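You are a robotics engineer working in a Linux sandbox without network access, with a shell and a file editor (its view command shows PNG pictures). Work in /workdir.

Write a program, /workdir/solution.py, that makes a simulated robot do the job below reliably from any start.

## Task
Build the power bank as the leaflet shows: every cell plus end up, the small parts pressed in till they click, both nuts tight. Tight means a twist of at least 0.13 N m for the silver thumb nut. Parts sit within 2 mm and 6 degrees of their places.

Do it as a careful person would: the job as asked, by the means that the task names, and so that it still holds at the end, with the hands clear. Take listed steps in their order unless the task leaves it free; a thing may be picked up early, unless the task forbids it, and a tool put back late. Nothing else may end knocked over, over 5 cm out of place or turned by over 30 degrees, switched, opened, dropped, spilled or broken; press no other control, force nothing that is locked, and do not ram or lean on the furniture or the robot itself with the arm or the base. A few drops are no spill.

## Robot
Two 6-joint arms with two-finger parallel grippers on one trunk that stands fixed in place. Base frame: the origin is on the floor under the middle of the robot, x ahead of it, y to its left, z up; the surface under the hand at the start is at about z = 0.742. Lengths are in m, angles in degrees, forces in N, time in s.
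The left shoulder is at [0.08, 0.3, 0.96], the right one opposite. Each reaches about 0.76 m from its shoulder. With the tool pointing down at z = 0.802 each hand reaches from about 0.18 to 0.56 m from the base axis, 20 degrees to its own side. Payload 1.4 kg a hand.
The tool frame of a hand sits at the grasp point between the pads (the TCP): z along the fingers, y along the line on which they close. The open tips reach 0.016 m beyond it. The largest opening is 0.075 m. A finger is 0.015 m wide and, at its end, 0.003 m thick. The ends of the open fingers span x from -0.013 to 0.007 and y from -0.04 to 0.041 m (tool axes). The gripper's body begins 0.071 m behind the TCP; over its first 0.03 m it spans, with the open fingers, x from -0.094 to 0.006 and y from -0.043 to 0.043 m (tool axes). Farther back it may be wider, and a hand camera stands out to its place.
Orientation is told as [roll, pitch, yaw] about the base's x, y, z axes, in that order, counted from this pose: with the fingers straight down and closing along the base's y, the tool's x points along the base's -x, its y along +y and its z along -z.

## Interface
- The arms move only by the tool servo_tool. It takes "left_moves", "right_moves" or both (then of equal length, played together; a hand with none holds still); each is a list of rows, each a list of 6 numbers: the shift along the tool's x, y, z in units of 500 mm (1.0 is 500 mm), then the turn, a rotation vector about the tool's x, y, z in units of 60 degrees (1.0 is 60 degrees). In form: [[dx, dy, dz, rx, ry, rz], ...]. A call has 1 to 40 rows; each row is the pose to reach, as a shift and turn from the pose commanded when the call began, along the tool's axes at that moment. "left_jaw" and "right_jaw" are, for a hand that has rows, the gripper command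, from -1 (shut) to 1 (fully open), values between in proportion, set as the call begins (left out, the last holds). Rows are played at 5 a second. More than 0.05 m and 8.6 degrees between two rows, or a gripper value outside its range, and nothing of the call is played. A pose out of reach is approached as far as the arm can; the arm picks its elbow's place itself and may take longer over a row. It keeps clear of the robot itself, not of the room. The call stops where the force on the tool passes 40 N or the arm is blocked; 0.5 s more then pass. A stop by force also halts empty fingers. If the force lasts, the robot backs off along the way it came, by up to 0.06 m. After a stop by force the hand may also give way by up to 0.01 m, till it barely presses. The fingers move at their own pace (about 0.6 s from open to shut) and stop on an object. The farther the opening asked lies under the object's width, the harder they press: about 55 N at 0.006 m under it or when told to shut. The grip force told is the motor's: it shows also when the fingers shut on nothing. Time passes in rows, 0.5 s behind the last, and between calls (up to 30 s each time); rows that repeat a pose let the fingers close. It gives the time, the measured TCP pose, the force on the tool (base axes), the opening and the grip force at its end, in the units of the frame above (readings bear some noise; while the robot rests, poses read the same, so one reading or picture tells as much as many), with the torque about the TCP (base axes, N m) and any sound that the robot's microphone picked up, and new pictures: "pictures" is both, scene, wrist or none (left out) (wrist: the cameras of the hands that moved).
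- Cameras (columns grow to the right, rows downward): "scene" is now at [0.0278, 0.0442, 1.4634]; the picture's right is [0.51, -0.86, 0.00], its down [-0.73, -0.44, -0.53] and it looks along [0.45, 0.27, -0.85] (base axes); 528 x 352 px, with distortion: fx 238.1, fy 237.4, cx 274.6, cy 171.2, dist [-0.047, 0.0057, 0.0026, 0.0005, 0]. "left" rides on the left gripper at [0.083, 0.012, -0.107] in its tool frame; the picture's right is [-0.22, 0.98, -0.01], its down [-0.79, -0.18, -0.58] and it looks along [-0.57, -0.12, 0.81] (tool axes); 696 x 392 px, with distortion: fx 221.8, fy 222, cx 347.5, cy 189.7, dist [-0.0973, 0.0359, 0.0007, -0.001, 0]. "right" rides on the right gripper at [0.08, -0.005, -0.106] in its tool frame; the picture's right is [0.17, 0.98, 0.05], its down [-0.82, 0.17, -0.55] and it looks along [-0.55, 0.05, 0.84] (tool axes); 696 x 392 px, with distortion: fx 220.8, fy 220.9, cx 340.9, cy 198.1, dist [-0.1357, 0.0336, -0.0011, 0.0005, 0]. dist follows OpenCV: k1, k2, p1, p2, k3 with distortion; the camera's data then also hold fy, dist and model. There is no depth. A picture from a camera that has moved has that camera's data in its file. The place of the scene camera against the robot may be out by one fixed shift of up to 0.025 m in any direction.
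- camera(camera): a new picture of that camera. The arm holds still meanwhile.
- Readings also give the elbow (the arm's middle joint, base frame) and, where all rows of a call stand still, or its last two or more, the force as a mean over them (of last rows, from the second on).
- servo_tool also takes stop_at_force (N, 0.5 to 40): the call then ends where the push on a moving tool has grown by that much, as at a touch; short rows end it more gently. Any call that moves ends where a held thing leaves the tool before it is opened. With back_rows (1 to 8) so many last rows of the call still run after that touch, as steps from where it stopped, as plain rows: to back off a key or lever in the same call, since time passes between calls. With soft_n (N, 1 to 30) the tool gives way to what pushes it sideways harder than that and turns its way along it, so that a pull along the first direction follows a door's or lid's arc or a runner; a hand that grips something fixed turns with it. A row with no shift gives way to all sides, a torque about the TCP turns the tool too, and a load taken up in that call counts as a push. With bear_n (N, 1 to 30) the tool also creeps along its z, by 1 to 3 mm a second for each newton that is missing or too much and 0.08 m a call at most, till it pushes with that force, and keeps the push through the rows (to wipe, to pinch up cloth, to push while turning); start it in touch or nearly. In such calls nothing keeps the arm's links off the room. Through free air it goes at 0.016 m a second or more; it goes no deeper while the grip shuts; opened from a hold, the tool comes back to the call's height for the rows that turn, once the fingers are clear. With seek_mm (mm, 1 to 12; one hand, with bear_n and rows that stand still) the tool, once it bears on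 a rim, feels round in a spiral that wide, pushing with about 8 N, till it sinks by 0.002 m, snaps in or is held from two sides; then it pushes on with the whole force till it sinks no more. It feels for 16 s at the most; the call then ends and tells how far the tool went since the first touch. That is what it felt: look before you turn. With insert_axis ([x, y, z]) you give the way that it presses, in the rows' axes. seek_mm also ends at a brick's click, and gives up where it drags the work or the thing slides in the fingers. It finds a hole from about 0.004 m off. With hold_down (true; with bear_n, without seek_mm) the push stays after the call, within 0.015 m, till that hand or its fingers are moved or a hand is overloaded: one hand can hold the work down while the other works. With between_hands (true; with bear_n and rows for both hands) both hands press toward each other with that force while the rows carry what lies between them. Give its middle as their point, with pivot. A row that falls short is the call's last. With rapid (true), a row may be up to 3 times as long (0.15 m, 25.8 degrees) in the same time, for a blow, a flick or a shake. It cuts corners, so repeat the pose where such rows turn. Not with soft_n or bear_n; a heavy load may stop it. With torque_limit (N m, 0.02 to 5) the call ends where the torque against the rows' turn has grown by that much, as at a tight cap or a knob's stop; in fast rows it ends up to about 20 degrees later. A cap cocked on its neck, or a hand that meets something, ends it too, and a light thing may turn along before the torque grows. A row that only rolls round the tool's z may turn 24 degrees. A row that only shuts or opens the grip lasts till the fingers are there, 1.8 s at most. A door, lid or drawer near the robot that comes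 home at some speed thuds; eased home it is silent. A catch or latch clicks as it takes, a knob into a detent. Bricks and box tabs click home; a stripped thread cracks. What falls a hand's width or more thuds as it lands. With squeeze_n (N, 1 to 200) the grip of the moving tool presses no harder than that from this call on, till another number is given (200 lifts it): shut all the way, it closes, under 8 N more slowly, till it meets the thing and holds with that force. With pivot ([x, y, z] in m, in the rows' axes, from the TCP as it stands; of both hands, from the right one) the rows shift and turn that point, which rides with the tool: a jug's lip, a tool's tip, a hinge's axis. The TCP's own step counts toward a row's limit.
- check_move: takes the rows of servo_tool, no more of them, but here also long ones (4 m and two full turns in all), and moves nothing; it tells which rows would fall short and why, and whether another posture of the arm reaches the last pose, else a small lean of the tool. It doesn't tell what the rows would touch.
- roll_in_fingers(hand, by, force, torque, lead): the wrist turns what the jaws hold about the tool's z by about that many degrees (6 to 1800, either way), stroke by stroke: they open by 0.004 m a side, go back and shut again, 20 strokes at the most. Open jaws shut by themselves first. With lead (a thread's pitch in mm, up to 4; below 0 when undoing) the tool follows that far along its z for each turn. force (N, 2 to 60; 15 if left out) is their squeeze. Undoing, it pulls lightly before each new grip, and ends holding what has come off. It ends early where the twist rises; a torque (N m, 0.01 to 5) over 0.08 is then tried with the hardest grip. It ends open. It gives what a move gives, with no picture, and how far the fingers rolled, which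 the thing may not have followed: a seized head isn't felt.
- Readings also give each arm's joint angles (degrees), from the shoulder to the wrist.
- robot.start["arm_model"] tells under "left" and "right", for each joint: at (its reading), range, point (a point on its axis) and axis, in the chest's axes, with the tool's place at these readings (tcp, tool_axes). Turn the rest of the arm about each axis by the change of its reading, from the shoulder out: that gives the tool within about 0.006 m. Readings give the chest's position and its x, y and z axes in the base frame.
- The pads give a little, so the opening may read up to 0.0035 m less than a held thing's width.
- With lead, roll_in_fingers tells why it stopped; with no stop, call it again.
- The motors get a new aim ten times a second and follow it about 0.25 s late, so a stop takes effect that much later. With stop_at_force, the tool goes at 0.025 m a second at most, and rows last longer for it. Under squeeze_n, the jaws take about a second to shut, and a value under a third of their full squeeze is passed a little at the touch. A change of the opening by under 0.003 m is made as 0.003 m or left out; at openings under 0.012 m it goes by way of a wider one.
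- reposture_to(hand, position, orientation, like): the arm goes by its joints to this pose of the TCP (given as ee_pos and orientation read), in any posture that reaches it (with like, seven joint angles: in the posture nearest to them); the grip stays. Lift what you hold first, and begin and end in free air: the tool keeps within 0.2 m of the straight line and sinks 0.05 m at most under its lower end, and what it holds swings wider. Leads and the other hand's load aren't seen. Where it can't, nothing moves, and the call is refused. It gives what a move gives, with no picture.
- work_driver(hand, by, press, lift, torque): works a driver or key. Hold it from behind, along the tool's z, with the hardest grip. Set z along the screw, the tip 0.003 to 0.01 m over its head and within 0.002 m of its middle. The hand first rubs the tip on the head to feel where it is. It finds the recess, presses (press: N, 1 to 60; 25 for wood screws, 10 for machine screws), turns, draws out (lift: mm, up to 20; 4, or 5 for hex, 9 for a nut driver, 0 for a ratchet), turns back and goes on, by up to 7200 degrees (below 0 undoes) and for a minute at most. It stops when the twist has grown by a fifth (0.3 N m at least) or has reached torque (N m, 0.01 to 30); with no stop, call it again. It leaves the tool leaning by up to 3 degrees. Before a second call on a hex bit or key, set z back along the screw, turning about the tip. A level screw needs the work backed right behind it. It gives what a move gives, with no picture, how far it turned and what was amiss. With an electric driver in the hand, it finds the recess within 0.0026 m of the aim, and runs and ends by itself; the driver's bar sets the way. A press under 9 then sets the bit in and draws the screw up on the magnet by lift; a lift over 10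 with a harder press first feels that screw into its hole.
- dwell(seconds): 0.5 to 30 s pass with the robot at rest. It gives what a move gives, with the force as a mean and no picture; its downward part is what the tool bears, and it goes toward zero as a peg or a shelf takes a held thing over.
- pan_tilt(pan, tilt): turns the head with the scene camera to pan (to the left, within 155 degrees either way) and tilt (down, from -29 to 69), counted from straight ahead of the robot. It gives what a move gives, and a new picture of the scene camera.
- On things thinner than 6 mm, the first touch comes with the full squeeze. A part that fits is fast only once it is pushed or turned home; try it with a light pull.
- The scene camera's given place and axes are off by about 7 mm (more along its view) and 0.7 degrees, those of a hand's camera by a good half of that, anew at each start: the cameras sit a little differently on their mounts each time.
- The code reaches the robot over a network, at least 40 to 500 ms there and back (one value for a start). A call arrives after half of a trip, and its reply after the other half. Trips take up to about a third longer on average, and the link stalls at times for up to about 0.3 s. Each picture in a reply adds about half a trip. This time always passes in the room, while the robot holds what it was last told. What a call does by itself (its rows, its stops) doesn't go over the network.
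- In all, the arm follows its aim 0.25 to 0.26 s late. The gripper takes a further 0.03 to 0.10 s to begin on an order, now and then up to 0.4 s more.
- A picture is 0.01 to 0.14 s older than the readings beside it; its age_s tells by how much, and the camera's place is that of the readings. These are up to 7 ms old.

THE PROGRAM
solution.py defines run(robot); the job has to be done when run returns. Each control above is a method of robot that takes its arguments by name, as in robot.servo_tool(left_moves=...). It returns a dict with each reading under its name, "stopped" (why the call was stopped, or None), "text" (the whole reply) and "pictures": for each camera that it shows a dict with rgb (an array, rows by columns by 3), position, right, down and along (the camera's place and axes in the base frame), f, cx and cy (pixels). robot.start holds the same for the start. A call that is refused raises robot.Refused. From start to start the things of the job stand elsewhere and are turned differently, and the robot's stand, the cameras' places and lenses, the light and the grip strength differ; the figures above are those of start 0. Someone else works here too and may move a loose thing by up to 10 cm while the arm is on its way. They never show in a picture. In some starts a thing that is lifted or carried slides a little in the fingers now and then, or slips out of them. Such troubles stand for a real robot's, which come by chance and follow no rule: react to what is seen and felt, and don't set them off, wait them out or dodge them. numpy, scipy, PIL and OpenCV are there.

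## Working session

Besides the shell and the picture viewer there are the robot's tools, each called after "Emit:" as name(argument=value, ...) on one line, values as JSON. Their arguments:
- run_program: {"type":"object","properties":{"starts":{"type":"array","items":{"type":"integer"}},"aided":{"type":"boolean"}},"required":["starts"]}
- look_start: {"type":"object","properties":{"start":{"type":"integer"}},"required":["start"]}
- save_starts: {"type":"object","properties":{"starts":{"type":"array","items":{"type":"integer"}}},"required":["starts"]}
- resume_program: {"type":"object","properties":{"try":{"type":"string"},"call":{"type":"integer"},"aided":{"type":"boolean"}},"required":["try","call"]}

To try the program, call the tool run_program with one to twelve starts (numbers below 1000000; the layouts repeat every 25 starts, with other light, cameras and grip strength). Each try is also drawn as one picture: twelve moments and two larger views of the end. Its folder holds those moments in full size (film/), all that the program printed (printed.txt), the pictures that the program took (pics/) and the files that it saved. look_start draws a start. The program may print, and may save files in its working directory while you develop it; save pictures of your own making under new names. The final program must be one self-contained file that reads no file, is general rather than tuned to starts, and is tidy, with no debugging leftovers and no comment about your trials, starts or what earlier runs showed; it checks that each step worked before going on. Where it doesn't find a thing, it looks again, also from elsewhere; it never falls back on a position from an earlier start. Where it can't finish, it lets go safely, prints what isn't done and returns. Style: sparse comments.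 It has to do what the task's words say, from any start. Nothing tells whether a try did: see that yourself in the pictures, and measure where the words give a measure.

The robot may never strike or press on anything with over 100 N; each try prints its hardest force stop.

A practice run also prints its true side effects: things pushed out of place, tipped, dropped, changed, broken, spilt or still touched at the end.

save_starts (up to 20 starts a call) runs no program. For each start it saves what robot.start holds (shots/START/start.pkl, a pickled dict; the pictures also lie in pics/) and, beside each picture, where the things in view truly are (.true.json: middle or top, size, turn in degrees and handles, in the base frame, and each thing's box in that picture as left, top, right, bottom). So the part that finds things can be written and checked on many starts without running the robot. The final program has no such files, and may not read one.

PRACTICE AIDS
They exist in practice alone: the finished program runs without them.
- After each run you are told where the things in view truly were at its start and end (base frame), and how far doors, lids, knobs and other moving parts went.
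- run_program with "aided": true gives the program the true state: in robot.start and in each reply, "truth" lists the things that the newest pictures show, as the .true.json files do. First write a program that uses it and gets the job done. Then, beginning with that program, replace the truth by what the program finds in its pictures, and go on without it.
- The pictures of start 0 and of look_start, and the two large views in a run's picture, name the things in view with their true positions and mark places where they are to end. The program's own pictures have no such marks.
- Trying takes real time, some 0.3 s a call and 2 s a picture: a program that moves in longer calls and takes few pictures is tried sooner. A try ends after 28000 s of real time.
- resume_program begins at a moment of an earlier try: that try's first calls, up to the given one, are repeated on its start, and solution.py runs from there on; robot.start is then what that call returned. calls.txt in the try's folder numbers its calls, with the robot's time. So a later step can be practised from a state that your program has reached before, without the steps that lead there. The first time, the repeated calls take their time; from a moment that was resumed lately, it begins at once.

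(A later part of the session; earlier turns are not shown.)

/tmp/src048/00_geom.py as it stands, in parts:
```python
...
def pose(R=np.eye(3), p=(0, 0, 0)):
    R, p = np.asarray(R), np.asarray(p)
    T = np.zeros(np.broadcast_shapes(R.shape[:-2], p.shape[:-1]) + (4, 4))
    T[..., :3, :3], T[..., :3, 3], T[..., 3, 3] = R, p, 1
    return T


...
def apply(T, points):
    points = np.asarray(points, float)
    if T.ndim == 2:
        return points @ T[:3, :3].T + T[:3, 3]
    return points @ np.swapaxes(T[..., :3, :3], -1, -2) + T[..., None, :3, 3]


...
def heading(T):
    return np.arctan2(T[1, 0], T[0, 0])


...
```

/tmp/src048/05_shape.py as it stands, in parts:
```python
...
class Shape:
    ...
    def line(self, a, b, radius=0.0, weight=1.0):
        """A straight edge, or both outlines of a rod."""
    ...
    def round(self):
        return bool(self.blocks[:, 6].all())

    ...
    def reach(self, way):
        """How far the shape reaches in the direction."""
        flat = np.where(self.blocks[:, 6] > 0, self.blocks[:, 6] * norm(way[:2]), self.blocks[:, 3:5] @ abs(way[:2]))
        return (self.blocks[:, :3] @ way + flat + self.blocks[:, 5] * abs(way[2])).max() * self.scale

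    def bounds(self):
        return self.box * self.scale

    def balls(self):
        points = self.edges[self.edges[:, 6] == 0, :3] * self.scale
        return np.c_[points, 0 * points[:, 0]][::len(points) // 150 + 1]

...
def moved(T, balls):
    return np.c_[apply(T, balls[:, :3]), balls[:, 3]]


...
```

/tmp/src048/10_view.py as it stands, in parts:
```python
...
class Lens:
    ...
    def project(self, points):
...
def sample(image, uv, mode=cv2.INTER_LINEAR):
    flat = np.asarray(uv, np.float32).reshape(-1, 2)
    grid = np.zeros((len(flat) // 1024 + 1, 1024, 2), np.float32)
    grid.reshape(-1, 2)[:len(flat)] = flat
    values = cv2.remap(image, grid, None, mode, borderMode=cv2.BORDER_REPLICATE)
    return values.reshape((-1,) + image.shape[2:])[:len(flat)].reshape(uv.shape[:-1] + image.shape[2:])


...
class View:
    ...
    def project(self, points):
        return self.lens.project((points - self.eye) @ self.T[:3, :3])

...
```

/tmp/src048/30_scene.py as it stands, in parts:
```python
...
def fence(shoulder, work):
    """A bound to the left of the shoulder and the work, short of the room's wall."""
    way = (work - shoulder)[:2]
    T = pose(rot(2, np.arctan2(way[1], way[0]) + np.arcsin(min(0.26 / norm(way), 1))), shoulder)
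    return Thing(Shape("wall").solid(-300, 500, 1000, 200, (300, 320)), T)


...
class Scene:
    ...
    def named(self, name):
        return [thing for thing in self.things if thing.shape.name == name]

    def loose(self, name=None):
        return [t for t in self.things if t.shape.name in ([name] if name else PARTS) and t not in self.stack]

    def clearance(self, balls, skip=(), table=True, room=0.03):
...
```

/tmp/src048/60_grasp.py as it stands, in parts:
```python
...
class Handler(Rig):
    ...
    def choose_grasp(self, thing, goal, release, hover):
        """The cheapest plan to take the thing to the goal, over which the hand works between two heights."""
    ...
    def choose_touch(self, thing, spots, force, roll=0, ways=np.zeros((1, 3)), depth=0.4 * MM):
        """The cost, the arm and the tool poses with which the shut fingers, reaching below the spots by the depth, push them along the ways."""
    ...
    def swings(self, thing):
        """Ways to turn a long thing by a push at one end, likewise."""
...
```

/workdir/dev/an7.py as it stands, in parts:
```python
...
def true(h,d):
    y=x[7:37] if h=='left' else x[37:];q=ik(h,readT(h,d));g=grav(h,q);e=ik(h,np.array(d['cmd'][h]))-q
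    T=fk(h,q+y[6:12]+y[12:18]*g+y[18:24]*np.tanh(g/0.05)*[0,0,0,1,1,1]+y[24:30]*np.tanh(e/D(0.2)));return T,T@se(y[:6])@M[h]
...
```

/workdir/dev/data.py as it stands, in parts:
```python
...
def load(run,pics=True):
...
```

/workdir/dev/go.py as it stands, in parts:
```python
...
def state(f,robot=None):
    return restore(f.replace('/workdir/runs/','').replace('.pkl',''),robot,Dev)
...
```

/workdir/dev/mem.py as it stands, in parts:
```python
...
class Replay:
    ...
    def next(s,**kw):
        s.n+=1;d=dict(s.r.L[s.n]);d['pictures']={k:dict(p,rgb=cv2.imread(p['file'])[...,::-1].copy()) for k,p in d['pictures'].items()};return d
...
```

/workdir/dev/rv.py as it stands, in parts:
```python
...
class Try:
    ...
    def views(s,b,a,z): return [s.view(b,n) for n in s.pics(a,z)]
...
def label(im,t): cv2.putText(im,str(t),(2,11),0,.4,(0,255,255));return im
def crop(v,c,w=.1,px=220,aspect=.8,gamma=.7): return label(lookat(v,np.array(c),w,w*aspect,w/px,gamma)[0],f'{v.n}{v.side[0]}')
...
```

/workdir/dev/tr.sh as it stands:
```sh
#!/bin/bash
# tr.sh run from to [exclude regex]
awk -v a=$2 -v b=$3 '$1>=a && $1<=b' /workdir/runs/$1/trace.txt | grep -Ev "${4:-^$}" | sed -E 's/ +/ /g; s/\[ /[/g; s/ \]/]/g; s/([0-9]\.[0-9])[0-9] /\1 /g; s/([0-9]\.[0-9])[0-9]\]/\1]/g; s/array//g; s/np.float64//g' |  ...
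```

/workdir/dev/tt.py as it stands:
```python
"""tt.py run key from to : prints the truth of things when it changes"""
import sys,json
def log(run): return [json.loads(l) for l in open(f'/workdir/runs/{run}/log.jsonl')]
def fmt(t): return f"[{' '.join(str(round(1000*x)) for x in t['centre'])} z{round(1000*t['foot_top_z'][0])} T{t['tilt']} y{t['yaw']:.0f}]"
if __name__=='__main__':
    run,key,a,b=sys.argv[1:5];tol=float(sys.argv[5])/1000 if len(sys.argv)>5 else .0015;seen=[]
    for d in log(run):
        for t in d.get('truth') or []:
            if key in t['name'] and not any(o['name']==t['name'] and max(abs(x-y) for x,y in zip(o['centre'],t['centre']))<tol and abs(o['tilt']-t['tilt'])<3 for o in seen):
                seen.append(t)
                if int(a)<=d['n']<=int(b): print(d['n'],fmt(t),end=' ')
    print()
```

```bash
cd /workdir; sed -n 1,200p dev/rv.py | head -150; cat dev/sp.py
```

```text
"""offline replay of a logged try"""
import sys;sys.path.insert(0,'/workdir/dev')
from go import *
import tt
env.trace=lambda *a:None
def loud(*keys): env.trace=lambda *a:(not keys or a[0].strip() in keys) and print(*a)
class Try:
    def __init__(s,run):
        s.run=run if '_' in run else run.replace('.','_start');s.dir=f'/workdir/runs/{s.run}';L=load(s.dir,False)
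        s.L={d['n']:d for d in L};s.marks=sorted(int(os.path.basename(f)[:-4]) for f in glob.glob(s.dir+'/st/*'));s._X=None
    def state(s,call):
        b=state(f'{s.dir}/st/{max([m for m in s.marks if m<=call] or s.marks[:1])}.pkl');return b
    def pics(s,a,z): return [n for n in range(a,z+1) if n in s.L and set(s.L[n]['pictures'])-{'scene'} and s.L[n]['call']=='camera']
    def view(s,b,n):
        d=s.L[n];a=next(a for a in b.arms if a.side in d['pictures']);p=dict(d['pictures'][a.side]);p['rgb']=cv2.imread(p['file'])[...,::-1].copy()
        for x in b.arms: x.read(d)
        a.view=None;a.picture=lambda:View(p,a.calibration,a.reading,a.gap);v=b.look(a);del a.picture;v.n,v.side=n,a.side;return v
    def views(s,b,a,z): return [s.view(b,n) for n in s.pics(a,z)]
    def truth(s,key,a,z=None):
        """true things, as last seen in the calls a..z"""
        out=[]
        for n in range(a,(z or a)+1):
            for t in s.L.get(n,{}).get('truth') or []:
                if key in t['name']: out=[o for o in out if o['name']!=t['name'] or norm(np.subtract(o['centre'],t['centre']))>.008 and ('cell' in t['name'] or 'nut' in t['name'])]+[t]
        return out
    @property
    def X(s):
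        if s._X is None:
            import io
            with contextlib.redirect_stdout(io.StringIO()): s._X=compare(s.state(0).scene,s.truth('',0,s.marks[0]))
        return s._X
    def where(s,t): return apply(s.X,t['centre'])
def label(im,t): cv2.putText(im,str(t),(2,11),0,.4,(0,255,255));return im
def crop(v,c,w=.1,px=220,aspect=.8,gamma=.7): return label(lookat(v,np.array(c),w,w*aspect,w/px,gamma)[0],f'{v.n}{v.side[0]}')
def out(ims,width=1400):
    os.system('rm -f /workdir/v/a.png');sheet(ims,'/workdir/v/a.png',width)
os.system('rm -f /workdir/v/a.png')
def track(t,key,a,z,T,mid,near=.04,tol=.7):
    """true middle of things near the seat pose T, in its frame (mm), and tilt"""
    o,last=[],[]
    for n in range(a,z+1):
        now=[(apply(inv(T),t.where(x))/MM-[0,0,mid],x) for x in t.truth(key,n)];now=[x for x in now if norm(x[0][:2])<near/MM]
        for p,x in now:
            if not any(norm(p-q)<tol for q in last): o.append(f"{n}[{p[0]:.1f} {p[1]:.1f} {p[2]:.1f} T{x['tilt']}]")
        if now: last=[p for p,_ in now]
    print(' '.join(o))
"""what fetch would do for a part once the earlier ones are gone: sp.py run call name"""
from rv import *
def what(run,call,name,quiet=False):
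    b=Try(run).state(call);names=[s.name for s in STEPS];k=names.index(name)
    b.scene.things=[t for t in b.scene.things if t.shape.name not in names[:k]]
    Z={'contact plate':69.8,'port block':77.6,'nut':92.2,'dome':86.2,'button':86.2,'lamp chip':77.6,'charge board':74.6}
    seat=Seat(STEPS[k]._replace(base='holder',z=Z.get(name,STEPS[k].z)),b.scene);b.setbacks=0
    if name.endswith('plate') and call%2: b.scene.things=[t for t in b.scene.things if t.shape.name!='charge board']
    if name=='nut': b.scene.things.remove(min(b.scene.named('nut'),key=lambda t:t.middle[0]))
    def stop(*a,**k): raise Trouble('acts')
    b.pick=b.touch_down=stop;loud('plan','shunt','coax','make way');t0=time.time()
    try: b.fetch(seat)
    except Trouble as e: print(run,e,round(time.time()-t0))
    return b,seat
if __name__=='__main__':
    import multiprocessing as mp,io
    def job(a):
        r,c,n=a.split(':');f=io.StringIO()
        with contextlib.redirect_stdout(f): what(r,int(c),n)
        return ' '.join(f.getvalue().replace('\n',' | ').split())
    for o in mp.Pool(2).imap(job,sys.argv[1:]): print(o)
```

```bash
cd /workdir; dev/r <<'E'
t=Try('048.206');b=t.state(625)
ims=[]
p=b.scene.named('port block')[0]
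for v in t.views(b,626,652)[:6]: ims.append(crop(v,p.middle,.14,300))
b=t.state(933);p=b.scene.named('top plate')[0]
print(p.T[:3,3]/MM,heading(p.T)/DEG,b.scene.holder.T[:3,3]/MM,heading(b.scene.holder.T)/DEG,b.scene.level,[(x,(x.middle/MM).round()) for x in b.scene.loose()])
for v in t.views(b,933,945)[:3]: ims.append(crop(v,p.middle,.36,400))
out(ims)
E
```

```text
[642.67 103.46 762.09] 99.93291641873324 [527.22  84.68 756.89] -78.03880199292296 0.7503645808650485 [(top plate, array([643., 103., 765.])), (nut, array([787.,  79., 865.])), (dome, array([ 476., -131.,  758.])), (nut, array([ 680., -378.,  773.]))]
```

View /workdir/v/a.png

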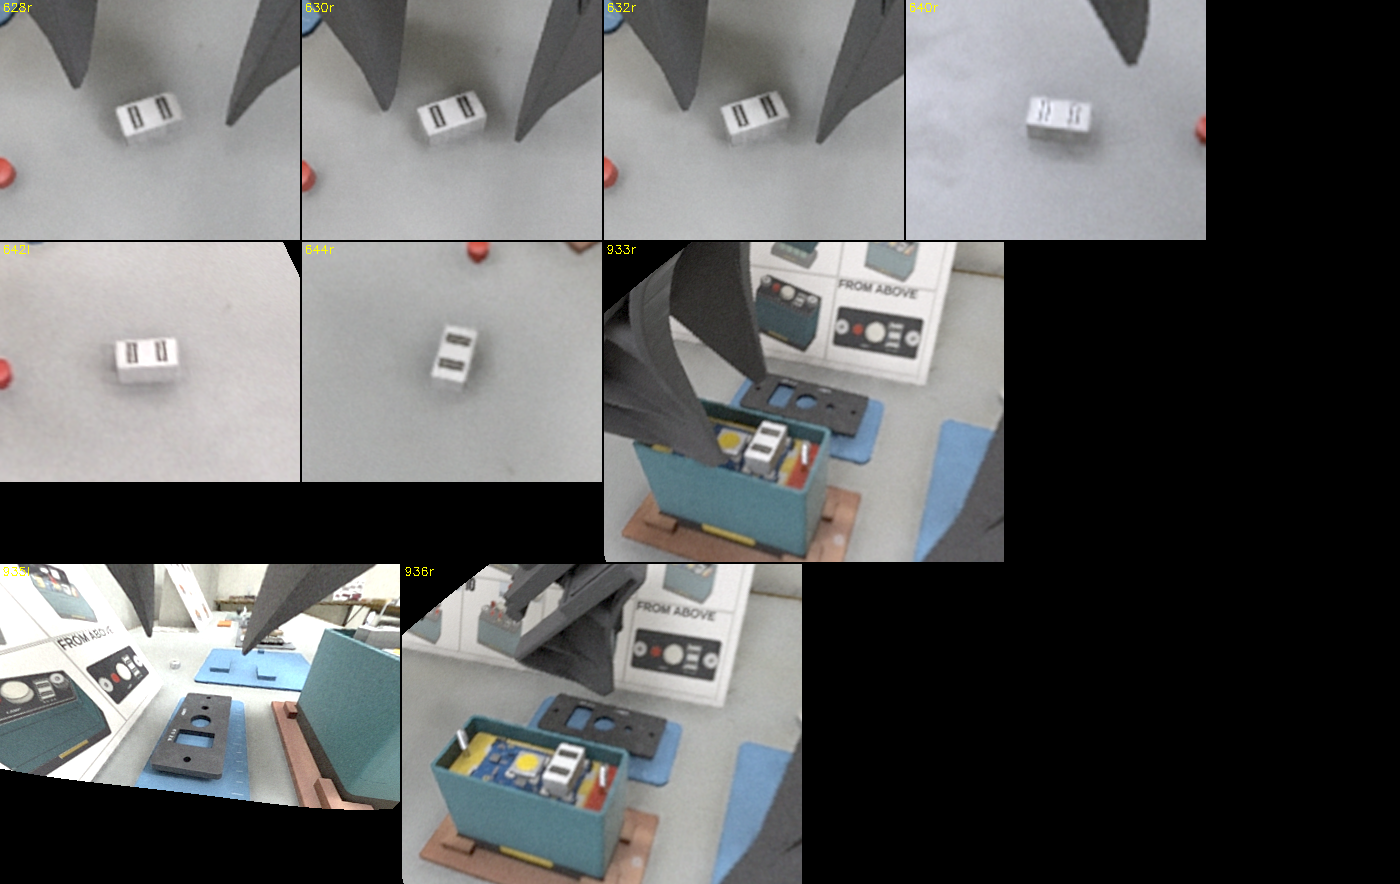

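```bash
cd /workdir; python dev/sp.py "048.206:0:top plate" "048.223:0:top plate"; W=150 dev/tr.sh 048_start200 574 700 "miss|lies|found"; W=150 dev/tr.sh 048_start219 680 830 "miss|lies|found"
```

```text
plan top plate [642.66 103.46 764.88] None inf None | make way inf | 048.206 no hand can take the top plate 37 |
plan top plate [670.58 151.38 747.03] None inf None | make way 8.3 | coax top plate left [-3.64 6.99 0.02 -0.06 -0.16 55. ] [-10.56 76.41 46.55 19.23 -14.62 -95.37] 41 0.621 | 048.223 acts 3 |
578 inspect lamp chip [0.6 -0.2 0.2 -0.9 0.1 0.7] [61, 58, 48] 0.6 0
578 ADV 11 port block t 1566 cpu 139
578 plan port block [691.2 24.5 749.2] None inf None
578 make way 7.7
578 coax port block left [69.1 -10.7 0.7 0. 0. 0.] [-25.1 74.7 51.8 8.5 4.6 102.2] 46 0.64
592 ADV 11 port block t 1616 cpu 147
599 review port block [614.1 8.4 744.5] -1 0.18
599 TROUBLE the port block was not what it seemed 
599 ADV 11 port block t 1644 cpu 150
609 ADV 11 port block t 1682 cpu 161
615 review port block [707.8 98.6 756.7] -1 0.49
615 ADV 11 port block t 1707 cpu 164
615 plan port block [707.8 98.6 756.7] None inf None
615 make way inf
615 TROUBLE no hand can take the port block 
615 ADV 11 port block t 1707 cpu 280
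619 review port block [707.3 98.8 757.1] -1 0.42
619 ADV 11 port block t 1749 cpu 282
619 plan port block [707.3 98.8 757.1] None inf None
619 make way inf
619 TROUBLE no hand can take the port block 
619 ADV 11 port block t 1749 cpu 410
623 review port block [704.6 106.4 758.8] 1 0.4
623 ADV 11 port block t 1794 cpu 412
623 plan port block [704.6 106.4 758.8] None inf None
623 make way 6.7
623 coax port block left [-14.8 30.4 -21.3 0. 0. 0.] [-16.5 66.6 68.9 -4.4 17.7 101.0] 52 0.633
634 ADV 11 port block t 1849 cpu 427
641 review port block [696.7 138.6 760.7] 0 0.37
641 ADV 11 port block t 1875 cpu 430
641 plan port block [696.7 138.6 760.7] None inf None
641 make way 4.5
641 coax port block left [-0.2 1.8 -19.9 0. 0. 0.] [-13.4 68.2 55.8 17.7 17.3 92.4] 42 0.631
649 ADV 11 port block t 1905 cpu 437
654 review port block [694.1 144.0 758.4] -1 0.3
654 ADV 11 port block t 1920 cpu 439
654 plan port block [694.1 144.0 758.4] None inf None
654 make way 4.7
654 coax port block left [-17.5 -9.4 -1.3 0. 0. 0.] [-9.0 70.4 53.6 19.6 5.3 -97.6] 38 0.633
664 ADV 11 port block t 1966 cpu 454
670 review port block [697.4 149.4 755.1] -1 0.36
670 ADV 11 port block t 1987 cpu 456
670 plan port block [697.4 149.4 755.1] None inf None
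670 make way 7.9
670 coax port block left [21. 66.7 -1.1 0. 0. 0.] [-4.6 70.8 65.8 -7.1 22.4 -79.6] 55 0.617
686 END 2078
682 inspect lamp chip [-0.6 0.0 -0.0 0.5 0.2 -1.1] [61, 58, 48] 0.6 0
682 ADV 11 port block t 1895 cpu 173
682 plan port block [687.5 50.7 740.9] None inf None
682 make way inf
682 TROUBLE no hand can take the port block 
682 ADV 11 port block t 1895 cpu 307
691 review port block [687.4 50.7 741.2] 1 0.43
691 ADV 11 port block t 1966 cpu 310
691 plan port block [687.4 50.7 741.2] None inf None
691 make way 11.9
691 coax port block left [-76.6 -16. -16.4 0. 0. 0.] [-23.4 73.7 50.1 16.2 10.9 95.0] 41 0.621
699 STOP stopped in row 7 (left hand): the force on the tool passed its limit at 40 N (the readings are from after the stop); the commanded pose is no
700 TROUBLE stopped in row 7 (left hand): the force on the tool passed its limit at 40 N (the readings are from after the stop); the commanded pose is
700 ADV 11 port block t 1999 cpu 316
706 review port block [687.6 51.2 739.3] 1 0.52
706 ADV 11 port block t 2020 cpu 318
706 plan port block [687.6 51.2 739.3] None inf None
706 make way 6.9
706 coax port block left [-56.8 -19.2 0.5 0. 0. 0.] [-23.3 73.5 51.7 13.1 10.1 87.6] 43 0.635
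717 ADV 11 port block t 2061 cpu 324
723 review port block [666.3 106.7 751.7] 1 0.28
723 ADV 11 port block t 2084 cpu 327
723 plan port block [666.3 106.7 751.7] None inf None
723 make way 19.0
723 coax port block left [-1.5 16.5 -11.1 0. 0. 0.] [-17.6 67.9 52.3 18.2 -3.5 -11.1] 42 0.613
735 ADV 11 port block t 2122 cpu 332
742 review port block [691.6 121.1 753.4] -1 0.46
742 ADV 11 port block t 2153 cpu 335
742 plan port block [691.6 121.1 753.4] None inf None
742 make way 4.5
742 coax port block left [15.9 7.7 -9.2 0. 0. 0.] [-17.5 70.7 49.6 14.2 -7.1 -2.2] 46 0.633
755 ADV 11 port block t 2203 cpu 347
760 review port block [691.2 117.2 753.0] 0 0.4
760 ADV 11 port block t 2216 cpu 349
760 plan port block [691.2 117.2 753.0] None inf None
760 make way 4.6
760 coax port block left [-0.4 7.5 -18.5 0. 0. 0.] [-16.3 71.1 49.2 24.4 -16.5 -91.5] 39 0.631
772 ADV 11 port block t 2266 cpu 357
779 review port block [671.7 128.1 747.1] 0 0.32
779 ADV 11 port block t 2297 cpu 360
779 plan port block [671.7 128.1 747.1] None inf None
779 shunt port block left 4.9 [381.9 126.7 740.8] 0.0
782 seen [-4.8 3.4 -1.2] 0.1 0.3 170
790 seen [-0.5 -0.8 -0.0] 0.0 0.2 120
792 gap 0.0 28.3
794 TROUBLE the port block was not caught well 
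794 ADV 11 port block t 2350 cpu 366
806 ADV 11 port block t 2404 cpu 372
813 review port block [678. 53.9 739.9] 1 0.56
813 ADV 11 port block t 2435 cpu 376
813 plan port block [678. 53.9 739.9] None inf None
813 make way 8.0
813 coax port block left [0.9 39.9 0.4 0. 0. 0.] [-19.4 73.5 51.3 17.7 -2.5 -102.6] 38 0.638
827 END 2491
```

```bash
cd /workdir; python dev/tt.py 048_start200 port 570 700 1; python dev/tt.py 048_start219 port 680 830 1
```

```text
591 [693 29 749 z742 T90 y30] 
699 [691 53 740 z732 T0 y94] 715 [691 54 740 z732 T0 y94] 716 [685 59 740 z732 T0 y24] 823 [670 93 740 z732 T0 y26] 
```

```bash
cd /workdir; dev/r <<'E'
t=Try('048.206');b=t.state(951);p=b.scene.named('top plate')[0];b.setbacks=0
print(b.scene.risers and [(r.middle/MM).round() for r in b.scene.risers], [ (x.shape.name,(x.T[:3,3]/MM).round(),x.T[:3,2].round(2),x.shape.bounds()[:,0]) for x in b.scene.boards])
start=p.T
for cost,poses,touch in b.swings(p):
    rooms=[b.scene.clearance(moved(T,p.shape.balls()),[p,*b.scene.risers],False) for T in (start,*poses)]
    p.T=poses[-1];g=b.choose_grasp(p,p.T,MM,MM).cost;p.T=start
    c=b.choose_touch(p,force=4,roll=110,**touch)
    print(round(cost,1),round((heading(poses[-1])-heading(start))/DEG),(touch['spots'][[0,-1]]/MM).round().tolist(),round(min(rooms)/MM),round(g,1),round(c[0],1))
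E
```

```text
[array([678., -88., 758.]), array([643., 103., 758.]), array([601., -73., 757.]), array([ 622., -198.,  757.])] [('leaflet', array([752., 191., 860.]), array([-0.84, -0.21,  0.5 ]), array([-0.19,  0.18])), ('leaflet', array([513.,  78., 778.]), array([0.01, 0.  , 1.  ]), array([-0.06,  0.06])), ('wall', array([ 60., 300., 960.]), array([0., 0., 1.]), array([-0.2,  0.8]))]
1.3 25 [[669.0, 153.0, 766.0], [635.0, 153.0, 766.0]] -15 inf inf
8.3 25 [[617.0, 54.0, 766.0], [651.0, 54.0, 766.0]] -15 inf inf
8.3 -25 [[602.0, 141.0, 766.0], [633.0, 152.0, 766.0]] -15 inf inf
1.3 -25 [[684.0, 66.0, 766.0], [652.0, 55.0, 766.0]] -15 inf inf
2.1 40 [[669.0, 153.0, 766.0], [620.0, 148.0, 766.0]] -15 inf inf
9.1 40 [[617.0, 54.0, 766.0], [665.0, 59.0, 766.0]] -15 inf inf
9.1 -40 [[602.0, 141.0, 766.0], [648.0, 153.0, 766.0]] -15 inf inf
2.1 -40 [[684.0, 66.0, 766.0], [637.0, 54.0, 766.0]] -15 inf inf
2.9 55 [[669.0, 153.0, 766.0], [608.0, 140.0, 766.0]] -15 inf inf
9.9 55 [[617.0, 54.0, 766.0], [678.0, 67.0, 766.0]] -15 inf inf
9.9 -55 [[602.0, 141.0, 766.0], [663.0, 150.0, 766.0]] -15 inf inf
2.9 -55 [[684.0, 66.0, 766.0], [622.0, 57.0, 766.0]] -15 inf inf
3.7 70 [[669.0, 153.0, 766.0], [597.0, 129.0, 766.0]] -15 inf inf
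10.7 70 [[617.0, 54.0, 766.0], [688.0, 78.0, 766.0]] -15 inf inf
10.7 -70 [[602.0, 141.0, 766.0], [677.0, 143.0, 766.0]] -15 inf inf
3.7 -70 [[684.0, 66.0, 766.0], [609.0, 64.0, 766.0]] -15 inf inf
```

```bash
cd /workdir; dev/r <<'E'
for d in sorted(glob.glob('/workdir/runs/04[678]_start*')):
    f=sorted(glob.glob(d+'/st/*'),key=lambda f:int(os.path.basename(f)[:-4]))[0]
    try: b=state(f)
    except Exception as e: print(d,e);continue
    P=b.scene.landmarks.points;o=[]
    for x in b.scene.boards:
        if x.shape.name=='leaflet':
            L=apply(inv(x.T),P);on=(abs(L[:,2])<3*MM)&(P[:,2]>b.scene.level+.025)&(abs(L[:,0])<.25)
            o.append(f"n{x.T[:3,2].round(2)} w{np.ptp(x.shape.bounds()[:,0])/MM:.0f} k{on.sum()} h{np.ptp(np.percentile(P[on,2],(10,90)))/MM:.0f} s{L[on,2].std()/MM:.1f}")
    print(d[-12:],*o)
E
```

```text
s/046_start0 n[-0.86 -0.09  0.5 ] w387 k497 h157 s0.8 n[-0.86 -0.11  0.5 ] w303 k62 h151 s1.0
/046_start10 n[-0.86 -0.14  0.49] w439 k524 h176 s0.9 n[-0.86 -0.11  0.49] w398 k64 h159 s1.2
/046_start12 n[-0.86  0.14  0.5 ] w434 k559 h170 s0.5 n[-0.86  0.06  0.5 ] w332 k55 h144 s0.9
/046_start15 n[-0.86  0.14  0.5 ] w426 k893 h165 s0.4
/046_start17 n[-0.76  0.43  0.5 ] w428 k596 h165 s0.9
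/046_start19 n[-0.87  0.01  0.5 ] w475 k756 h154 s0.6 n[-0.86 -0.06  0.5 ] w372 k109 h163 s0.9
/046_start20 n[-0.86  0.09  0.49] w453 k664 h181 s0.5 n[-0.87  0.02  0.49] w431 k63 h147 s0.8
/046_start22 n[-0.85  0.14  0.5 ] w480 k808 h194 s0.4 n[-0.85  0.18  0.5 ] w347 k37 h112 s0.6
/046_start23 n[-0.87 -0.04  0.5 ] w475 k645 h173 s0.7 n[-0.86 -0.09  0.5 ] w234 k31 h110 s0.9
s/046_start3 n[-0.87 -0.01  0.5 ] w446 k775 h178 s0.7 n[-0.87 -0.01  0.5 ] w359 k88 h158 s1.0
s/046_start5 n[-0.86 -0.1   0.5 ] w463 k500 h178 s0.9
s/046_start6 n[-0.84 -0.2   0.5 ] w376 k476 h152 s1.1
047_start101 n[-0.84 -0.21  0.5 ] w388 k537 h164 s1.1 n[-0.8  -0.33  0.5 ] w435 k114 h158 s1.2
047_start102 n[-0.85  0.16  0.5 ] w463 k743 h185 s0.4
047_start103 n[-0.87 -0.01  0.5 ] w445 k669 h176 s0.8 n[-0.87 -0.01  0.5 ] w228 k39 h156 s1.0
047_start104 n[-0.85  0.2   0.49] w456 k761 h167 s0.4 n[-0.04  0.    1.  ] w129 k84 h5 s0.8
047_start105 n[-0.86 -0.1   0.5 ] w455 k522 h170 s0.9
047_start106 n[-0.84 -0.2   0.5 ] w379 k534 h149 s1.1
047_start107 n[-0.86  0.11  0.5 ] w438 k678 h157 s0.4 n[-0.86  0.1   0.5 ] w438 k98 h171 s0.9
047_start108 n[-0.63  0.6   0.5 ] w468 k568 h181 s1.0
047_start110 n[-0.86 -0.14  0.5 ] w438 k527 h175 s1.0 n[-0.86 -0.11  0.5 ] w348 k50 h134 s1.0
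047_start112 n[-0.85  0.14  0.5 ] w436 k587 h168 s0.5 n[-0.85  0.07  0.52] w318 k32 h83 s1.1
047_start120 n[-0.87  0.09  0.49] w458 k600 h178 s0.6 n[-0.87  0.02  0.49] w369 k52 h135 s1.0
047_start122 n[-0.86  0.14  0.5 ] w480 k839 h192 s0.4 n[-0.85  0.18  0.5 ] w328 k26 h113 s0.5
048_start200 n[-0.86 -0.1   0.5 ] w389 k459 h142 s0.8 n[-0.86 -0.12  0.5 ] w269 k80 h135 s0.7
048_start204 n[-0.85  0.2   0.49] w455 k830 h162 s0.4
048_start205 n[-0.86 -0.1   0.5 ] w455 k547 h165 s0.9
048_start206 n[-0.84 -0.21  0.5 ] w368 k476 h142 s1.0 n[0.01 0.   1.  ] w121 k80 h1 s0.6
048_start209 n[-0.81  0.32  0.49] w461 k567 h179 s0.6 n[-0.83  0.25  0.5 ] w385 k31 h167 s0.4
048_start211 n[-0.69  0.53  0.5 ] w432 k537 h166 s1.0
048_start213 n[-0.87 -0.04  0.5 ] w476 k802 h197 s0.8
048_start214 n[-0.85  0.15  0.5 ] w440 k703 h175 s0.4 n[-0.85  0.17  0.5 ] w409 k42 h152 s0.5
048_start217 n[-0.76  0.43  0.49] w423 k595 h161 s0.8
048_start219 n[-0.87  0.01  0.5 ] w475 k686 h172 s0.7 n[-0.86 -0.06  0.5 ] w315 k87 h164 s0.9
048_start222 n[-0.86  0.14  0.5 ] w478 k812 h191 s0.5
048_start223 n[-0.87 -0.03  0.49] w472 k536 h158 s0.8 n[-0.86 -0.09  0.5 ] w404 k114 h184 s0.9
```

```bash
cd /workdir; ls shots | tr '\n' ' '; dev/r <<'E'
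import pickle,json
ims=[]
for s in (0,1,4,8,9,11,12,16,17,18,21,24):
    d=pickle.load(open(f'/workdir/shots/{s}/start.pkl','rb'));v=View(d['pictures']['scene'])
    tr=json.load(open(glob.glob(f'/workdir/shots/{s}/pics/*scene*.true.json')[0]))
    tr=tr if isinstance(tr,list) else tr.get('things',tr)
    h=next(t for t in tr if 'holder' in t['name']);c=np.array(h.get('centre') or h.get('middle') or h.get('top'))
    xs,ys=np.arange(1.1,-.3,-.004),np.arange(1.2,-.2,-.004)
    G=np.stack(np.broadcast_arrays(xs[:,None],ys[None],.742),-1);im=sample(v.rgb,v.project(G)).astype(np.uint8).copy()
    f=fence(np.array([.06,.3,.96]),c);px=lambda p:(int((1.2-p[1])/.004),int((1.1-p[0])/.004))
    a,b=apply(f.T,[[-.2,.22,0],[.8,.22,0]]);cv2.line(im,px(a),px(b),(255,0,0),1);cv2.circle(im,px((.06,.3)),4,(0,255,0),-1)
    ims.append(label(im,s))
out(ims)
E
```

```text
0 1 10 1003 11 12 13 14 15 16 17 18 19 2 20 21 22 23 24 25 28 3 4 47 5 50003 53 6 7 8 9 Traceback (most recent call last):
  File "/tmp/r_22306.py", line 9, in <module>
    h=next(t for t in tr if 'holder' in t['name']);c=np.array(h.get('centre') or h.get('middle') or h.get('top'))
StopIteration
```

View /workdir/v/a.png

```text
The path /workdir/v/a.png does not exist. Please provide a valid path.
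```

```bash
cd /workdir; python -c "
import json,glob
t=json.load(open(glob.glob('shots/4/pics/*scene*.true.json')[0]))
t=t if isinstance(t,list) else t.get('things',t)
print([x['name'] for x in t]);print(t[0])"; dev/r <<'E'
import pickle,json
ims=[]
for s in (0,1,4,8,9,11,12,16,17,18,21,24):
    d=pickle.load(open(f'/workdir/shots/{s}/start.pkl','rb'));v=View(d['pictures']['scene'])
    tr=json.load(open(glob.glob(f'/workdir/shots/{s}/pics/*scene*.true.json')[0]))
    tr=tr if isinstance(tr,list) else tr.get('things',tr)
    h=next(t for t in tr if any(k in t['name'] for k in ('jig','base','tray','cradle','fixture','stud')));c=np.array(h.get('centre') or h.get('middle') or h.get('top'))
    xs,ys=np.arange(1.1,-.3,-.004),np.arange(1.2,-.2,-.004)
    G=np.stack(np.broadcast_arrays(xs[:,None],ys[None],.742),-1);im=sample(v.rgb,v.project(G)).astype(np.uint8).copy()
    f=fence(np.array([.06,.3,.96]),c);px=lambda p:(int((1.2-p[1])/.004),int((1.1-p[0])/.004))
    a,b=apply(f.T,[[-.2,.22,0],[.8,.22,0]]);cv2.line(im,px(a),px(b),(255,0,0),1);cv2.circle(im,px((.06,.3)),4,(0,255,0),-1)
    ims.append(label(im,s))
out(ims)
E
```

```text
['pink round cell', 'pink round cell', 'pink round cell', 'pink round cell', 'green round cell', 'green round cell', 'green round cell', 'green round cell', 'teal case sleeve', 'yellow contact plate', 'black top plate', 'blue charge board', 'white port block', 'square lamp chip', 'silver thumb nut', 'silver thumb nut']
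{'name': 'pink round cell', 'centre': [0.6, 0.214, 0.782], 'size': [0.018, 0.018, 0.066], 'yaw': -169.0, 'tilt': 0, 'foot_top_z': [0.749, 0.815], 'box': [141, 126, 149, 131]}Traceback (most recent call last):
  File "/tmp/r_22328.py", line 9, in <module>
    h=next(t for t in tr if any(k in t['name'] for k in ('jig','base','tray','cradle','fixture','stud')));c=np.array(h.get('centre') or h.get('middle') or h.get('top'))
StopIteration
```

View /workdir/v/a.png

```text
The path /workdir/v/a.png does not exist. Please provide a valid path.
```

```bash
cd /workdir; dev/r <<'E'
import pickle,json
ims=[];H={}
for d in sorted(glob.glob('/workdir/runs/04[3-8]_start*')):
    try:
        f=sorted(glob.glob(d+'/st/*'),key=lambda f:int(os.path.basename(f)[:-4]))[0];H[int(d.split('start')[1])%25]=state(f).scene.holder.middle
    except Exception: pass
pickle.dump(H,open('/tmp/H.pkl','wb'));print({k:H[k][:2].round(2).tolist() for k in sorted(H)})
for s in range(25):
    d=pickle.load(open(f'/workdir/shots/{s}/start.pkl','rb'));v=View(d['pictures']['scene']);P=.0065
    xs,ys=np.arange(1.0,-.2,-P),np.arange(1.2,-.1,-P)
    G=np.stack(np.broadcast_arrays(xs[:,None],ys[None],.742),-1);im=sample(v.rgb,v.project(G)).astype(np.uint8).copy()
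    px=lambda p:(int((1.2-p[1])/P),int((1.0-p[0])/P))
    if s in H:
        f=fence(np.array([.06,.3,.96]),H[s]);a,b=apply(f.T,[[-.2,.22,0],[.8,.22,0]]);cv2.line(im,px(a),px(b),(255,0,0),1)
    cv2.circle(im,px((.06,.3)),3,(0,255,0),-1)
    ims.append(label(im,s))
out(ims,1420)
E
```

```text
{0: [0.45, 0.22], 1: [0.45, 0.34], 2: [0.49, 0.06], 3: [0.51, 0.14], 4: [0.49, -0.11], 5: [0.53, 0.14], 6: [0.53, 0.08], 7: [0.49, 0.03], 8: [0.48, -0.14], 9: [0.53, -0.04], 10: [0.51, 0.09], 11: [0.45, -0.14], 12: [0.52, -0.01], 13: [0.47, 0.08], 14: [0.5, 0.06], 15: [0.5, -0.01], 17: [0.47, -0.19], 19: [0.49, 0.25], 20: [0.54, -0.01], 22: [0.47, 0.05], 23: [0.53, 0.11]}
```

View /workdir/v/a.png

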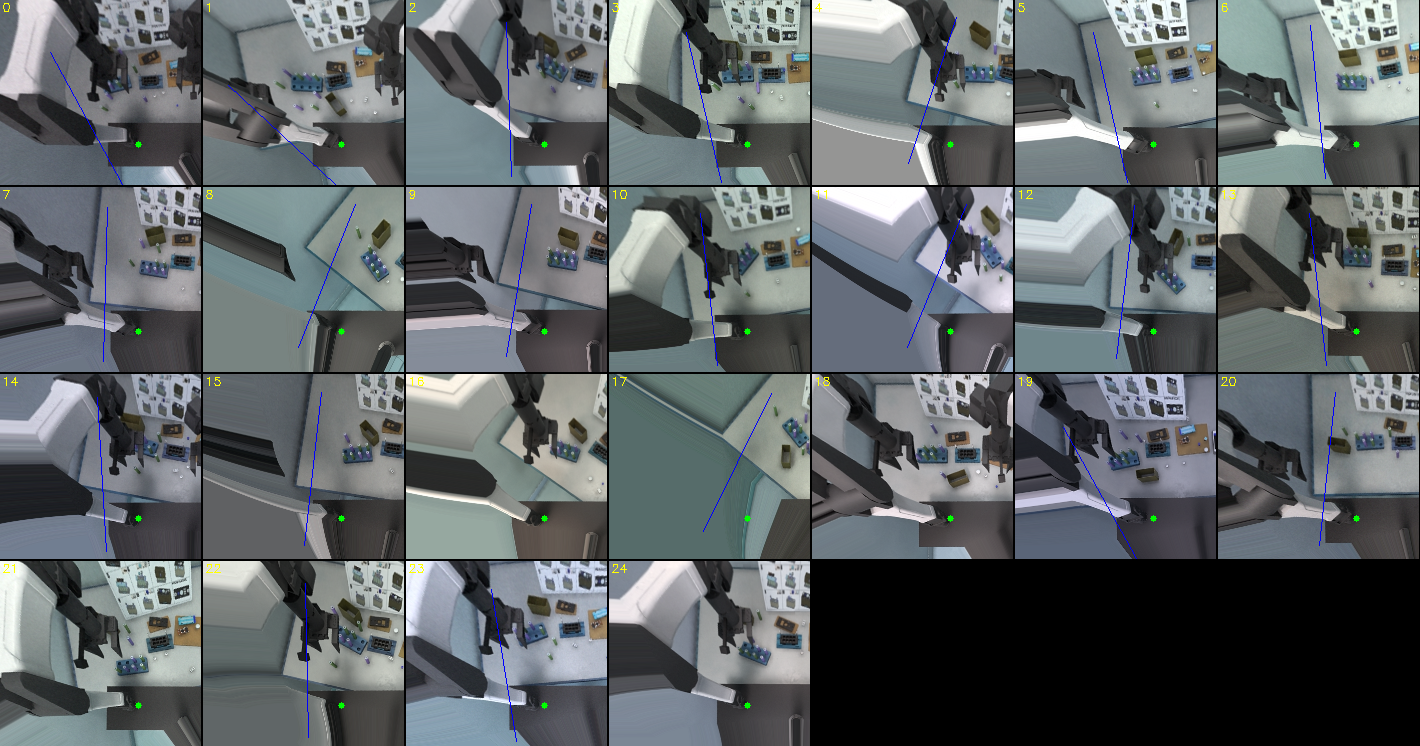

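```bash
cd /workdir; dev/r <<'E'
import pickle,json
ims=[];H={}
for d in sorted(glob.glob('/workdir/runs/04[3-8]_start*')):
    try:
        f=sorted(glob.glob(d+'/st/*'),key=lambda f:int(os.path.basename(f)[:-4]))[0];s=state(f).scene;n=s.boards[0].T[:3,2];H[int(d.split('start')[1])%25]=s.holder.middle,np.arctan2(-n[1],-n[0]),heading(s.holder.T)+np.pi/2,[t.middle for t in s.loose()]
    except Exception: pass
print({k:(round(H[k][1]/DEG),round(H[k][2]/DEG),round(max((p-H[k][0])@rot(2,H[k][1])[:,1] for p in H[k][3]),2)) for k in sorted(H)})
for s in sorted(H):
    d=pickle.load(open(f'/workdir/shots/{s}/start.pkl','rb'));v=View(d['pictures']['scene']);P=.004
    c,a=H[s][:2];T=pose(rot(2,a),(*c[:2],.742))
    xs,ys=np.arange(.6,-.4,-P),np.arange(.9,.1,-P)
    G=apply(T,np.stack(np.broadcast_arrays(xs[:,None],ys[None],0),-1));im=sample(v.rgb,v.project(G)).astype(np.uint8).copy()
    for y in (.5,.6): im[::4,int((.9-y)/P)]=(0,0,255)
    ims.append(label(im,s))
out(ims,1420)
E
```

```text
{0: (6, 2, np.float64(0.31)), 1: (14, 12, np.float64(0.36)), 2: (-11, -13, np.float64(0.28)), 3: (1, 1, np.float64(0.37)), 4: (-14, -16, np.float64(0.33)), 5: (7, 13, np.float64(0.3)), 6: (14, 12, np.float64(0.32)), 7: (-8, -7, np.float64(0.32)), 8: (-43, -39, np.float64(0.35)), 9: (-21, -17, np.float64(0.27)), 10: (9, 7, np.float64(0.39)), 11: (-38, -36, np.float64(0.37)), 12: (-10, -4, np.float64(0.26)), 13: (3, -1, np.float64(0.33)), 14: (-10, -12, np.float64(0.3)), 15: (-9, -9, np.float64(0.29)), 17: (-29, -42, np.float64(0.38)), 19: (-1, 4, np.float64(0.28)), 20: (-6, -1, np.float64(0.4)), 22: (-9, -12, np.float64(0.32)), 23: (2, 6, np.float64(0.33))}
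```

View /workdir/v/a.png

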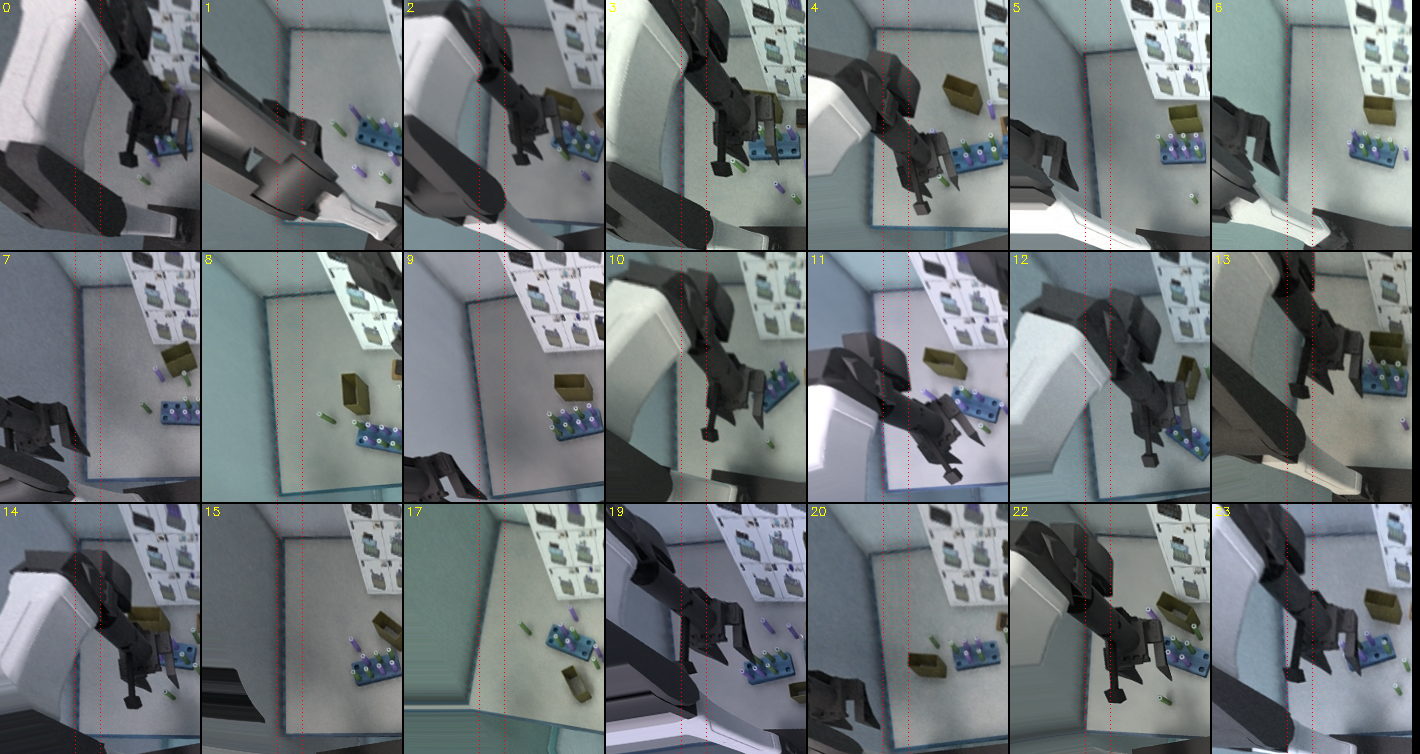

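```bash
cd /workdir; W=100 dev/tr.sh 048_start219 691 716 "lies|found|ADV|STOP|TROUBLE"; W=100 dev/tr.sh 048_start200 579 592 "lies|found|ADV"; dev/r <<'E'
t=Try('048.219');b=t.state(691)
for n in range(692,717): print(n,t.L[n]['call'][:5],np.round(t.L[n]['left_force']),end=' | ')
p=b.scene.named('port block')[0]
ims=[crop(v,p.middle,.2,330) for v in t.views(b,692,716)]
for run,calls in ('048.200',(615,623,641,654,670)),('048.219',(691,723,742,760,779,813)),('048.206',(933,)):
    for c in calls:
        s=Try(run).state(c).scene
        for x in s.loose('port block')+s.loose('nut')*(c==933): print(run,c,(apply(inv(s.boards[0].T),x.middle)/MM).round(),(s.boards[0].shape.bounds()[:,0]/MM).round(), round((x.T[2,3]-x.shape.reach(-x.T[2,:3])-s.level)/MM))
out(ims)
E
```

```text
691 review port block [687.4 50.7 741.2] 1 0.43
691 plan port block [687.4 50.7 741.2] None inf None
691 make way 11.9
691 coax port block left [-76.6 -16. -16.4 0. 0. 0.] [-23.4 73.7 50.1 16.2 10.9 95.0] 41 0.621
696 miss [0.1 -0.7 0.8] 0.6 9
706 review port block [687.6 51.2 739.3] 1 0.52
706 plan port block [687.6 51.2 739.3] None inf None
706 make way 6.9
706 coax port block left [-56.8 -19.2 0.5 0. 0. 0.] [-23.3 73.5 51.7 13.1 10.1 87.6] 43 0.635
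711 miss [-1.0 0.8 -1.1] 1.1 10
713 miss [0.2 -0.2 1.0] 0.3 8
584 miss [1.9 -3.6 1.4] 3.4 0
586 miss [-2.7 0.1 -7.9] 2.3 0
588 miss [-0.6 -1.5 -0.7] 1.4 0
692 servo [0. 1. 0.] | 693 servo [0. 0. 2.] | 694 camer [0. 0. 2.] | 695 servo [-4.  2.  0.] | 696 camer [-4.  2.  0.] | 697 servo [ 1. -0.  0.] | 698 servo [-5.  2.  3.] | 699 servo [-1.  1. -0.] | 700 repos [ 1. -0. -0.] | 701 servo [-10.   2.  -0.] | 702 camer [-10.   2.  -0.] | 703 servo [-6.  1.  0.] | 704 camer [-6.  1.  0.] | 705 servo [-4.  2.  0.] | 706 camer [-4.  2.  0.] | 707 servo [10. -4. -1.] | 708 servo [1. 1. 1.] | 709 camer [1. 1. 1.] | 710 servo [ 1. -0. -1.] | 711 camer [ 1. -0. -1.] | 712 servo [ 3. -1. -2.] | 713 camer [ 3. -1. -2.] | 714 servo [ 3. -0.  0.] | 715 servo [-1.  1.  2.] | 716 servo [ 4. -2.  0.] | 048.200 615 [ 135. -110.   -6.] [-215.  174.] 4
048.200 623 [ 127. -110.   -3.] [-215.  174.] 6
048.200 641 [  94. -110.    2.] [-215.  174.] 11
048.200 654 [  89. -113.    2.] [-215.  174.] 9
048.200 670 [  84. -114.   -3.] [-215.  174.] 6
048.219 691 [ 214. -143.   -1.] [-257.  219.] -1
048.219 723 [ 158. -145.   23.] [-257.  219.] 4
048.219 742 [ 143. -131.    2.] [-257.  219.] 10
048.219 760 [ 147. -131.    2.] [-257.  219.] 12
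048.219 779 [ 136. -146.   16.] [-257.  219.] 6
048.219 813 [ 210. -149.    6.] [-257.  219.] -1
048.206 933 [117.   8.  -4.] [-188.  180.] 104
048.206 933 [ 536. -178.  135.] [-188.  180.] 12
```

View /workdir/v/a.png

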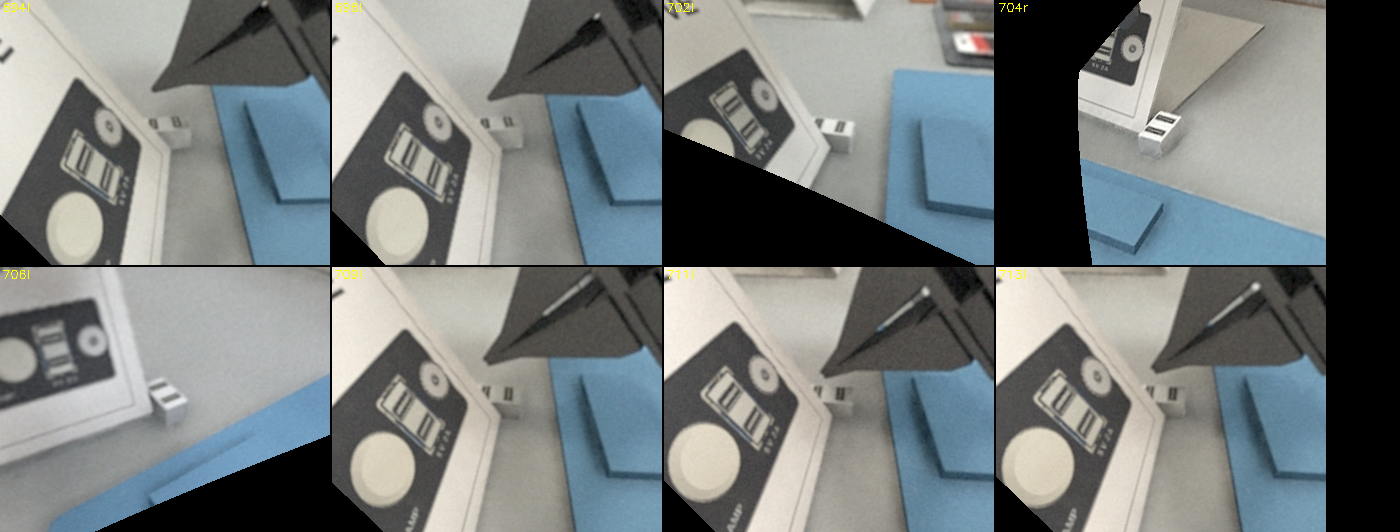

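```bash
cd /workdir; cat dev/ed.py; grep -n "stand\|residual" src/*.py dev/go.py dev/fake.py | grep -v "^src/40_arm\|^src/00_geom" | cut -c1-170; sed -n '/^def anchor/,/^def /p' src/25_fit.py; grep -n "def tool" -A4 src/10_view.py
```

```text
import glob
def sub(a,b,n=1):
    hits=[f for f in sorted(glob.glob('/workdir/src/*.py')) if a in open(f).read()]
    c=sum(open(f).read().count(a) for f in hits)
    if c!=n and n: print('!! FOUND',c,'of',a[:70].replace('\n','|'));return
    for f in hits: s=open(f).read();open(f,'w').write(s.replace(a,b))
def span(a,b,new):
    """replaces from a up to (not including) b"""
    hits=[f for f in sorted(glob.glob('/workdir/src/*.py')) if a in open(f).read()]
    if len(hits)!=1 or open(hits[0]).read().count(a)!=1: print('!! SPAN',hits,a[:60]);return
    s=open(hits[0]).read();i=s.index(a);j=s.index(b,i+1) if b else len(s);open(hits[0],'w').write(s[:i]+new+s[j:])
src/02_calib.py:16:        self.last_lesson, self.white, self.stand = np.zeros(6), np.full(3, 150.0), np.eye(4)
src/02_calib.py:34:        return self.stand @ T, np.c_[J @ self.causes(q), np.eye(6)], (J * self.PLAY ** 2) @ J.T + self.FLOOR
src/20_map.py:8:def standardise(values):
src/20_map.py:135:        patch, votes = standardise(sample(grey, around)), np.zeros(points.shape[:2])
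src/20_map.py:140:            likeness = np.einsum("nk,nk->n", standardise(sample(other.grey(), grid)), patch[np.nonzero(k)[0]])
src/20_map.py:145:        gradients = [standardise(sample(grey, around + d)) - standardise(sample(grey, around - d)) for d in np.eye(2) / 2]
src/20_map.py:167:            return standardise(sample(stack, (at + level).astype("f")[:, None] + grid))
src/25_fit.py:10:    """The solids of all that may stand between the camera and the thing."""
src/30_scene.py:117:    """The table, the holder, the parts and what else stands about."""
src/30_scene.py:126:        stand = about(np.array([0.5, 0, self.level]), table_tilt(self.landmarks.points))
src/30_scene.py:129:            view.T, view.calibration.stand = stand @ view.T, stand
src/50_rig.py:172:        """A placed view from where the arm stands; it also tells where the hand truly is."""
src/50_rig.py:180:            arm.residual = inv(arm.calibration.stand @ forward(arm.base, arm.q)) @ view.tool
src/60_grasp.py:266:        arm.residual = inv(arm.calibration.stand @ forward(arm.base, arm.q)) @ arm.view.tool
dev/fake.py:3:    """kinematic stand-in for smoke tests"""
def anchor(view, thing, others):
    """Corrects the pose of a view that shows few landmarks by a thing whose place is known."""
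    trial, seen = Thing(thing.shape, thing.T), inv(thing.T) @ view.T
    trial.cov = adjoint(seen) @ view.cov @ adjoint(seen).T * (1 + 20 / (1 + view.support))
    if view.support < 12 and search(trial, [view], others, 400) > 0.3:
        view.T = thing.T @ inv(trial.T) @ view.T
    fit([Thing(thing.shape, thing.T).doubt(0.2, 0.1, 0.01, 0.2)], [view], others, loose_views=True)


def best_views(views, thing, count):
74:    def tool(self):
75-        return self.T @ inv(self.calibration.mount)
76-
77-    def mask_hand(self, margin=0):
78-        """Keeps for each pixel its distance from the own hand and from the picture's border."""
```

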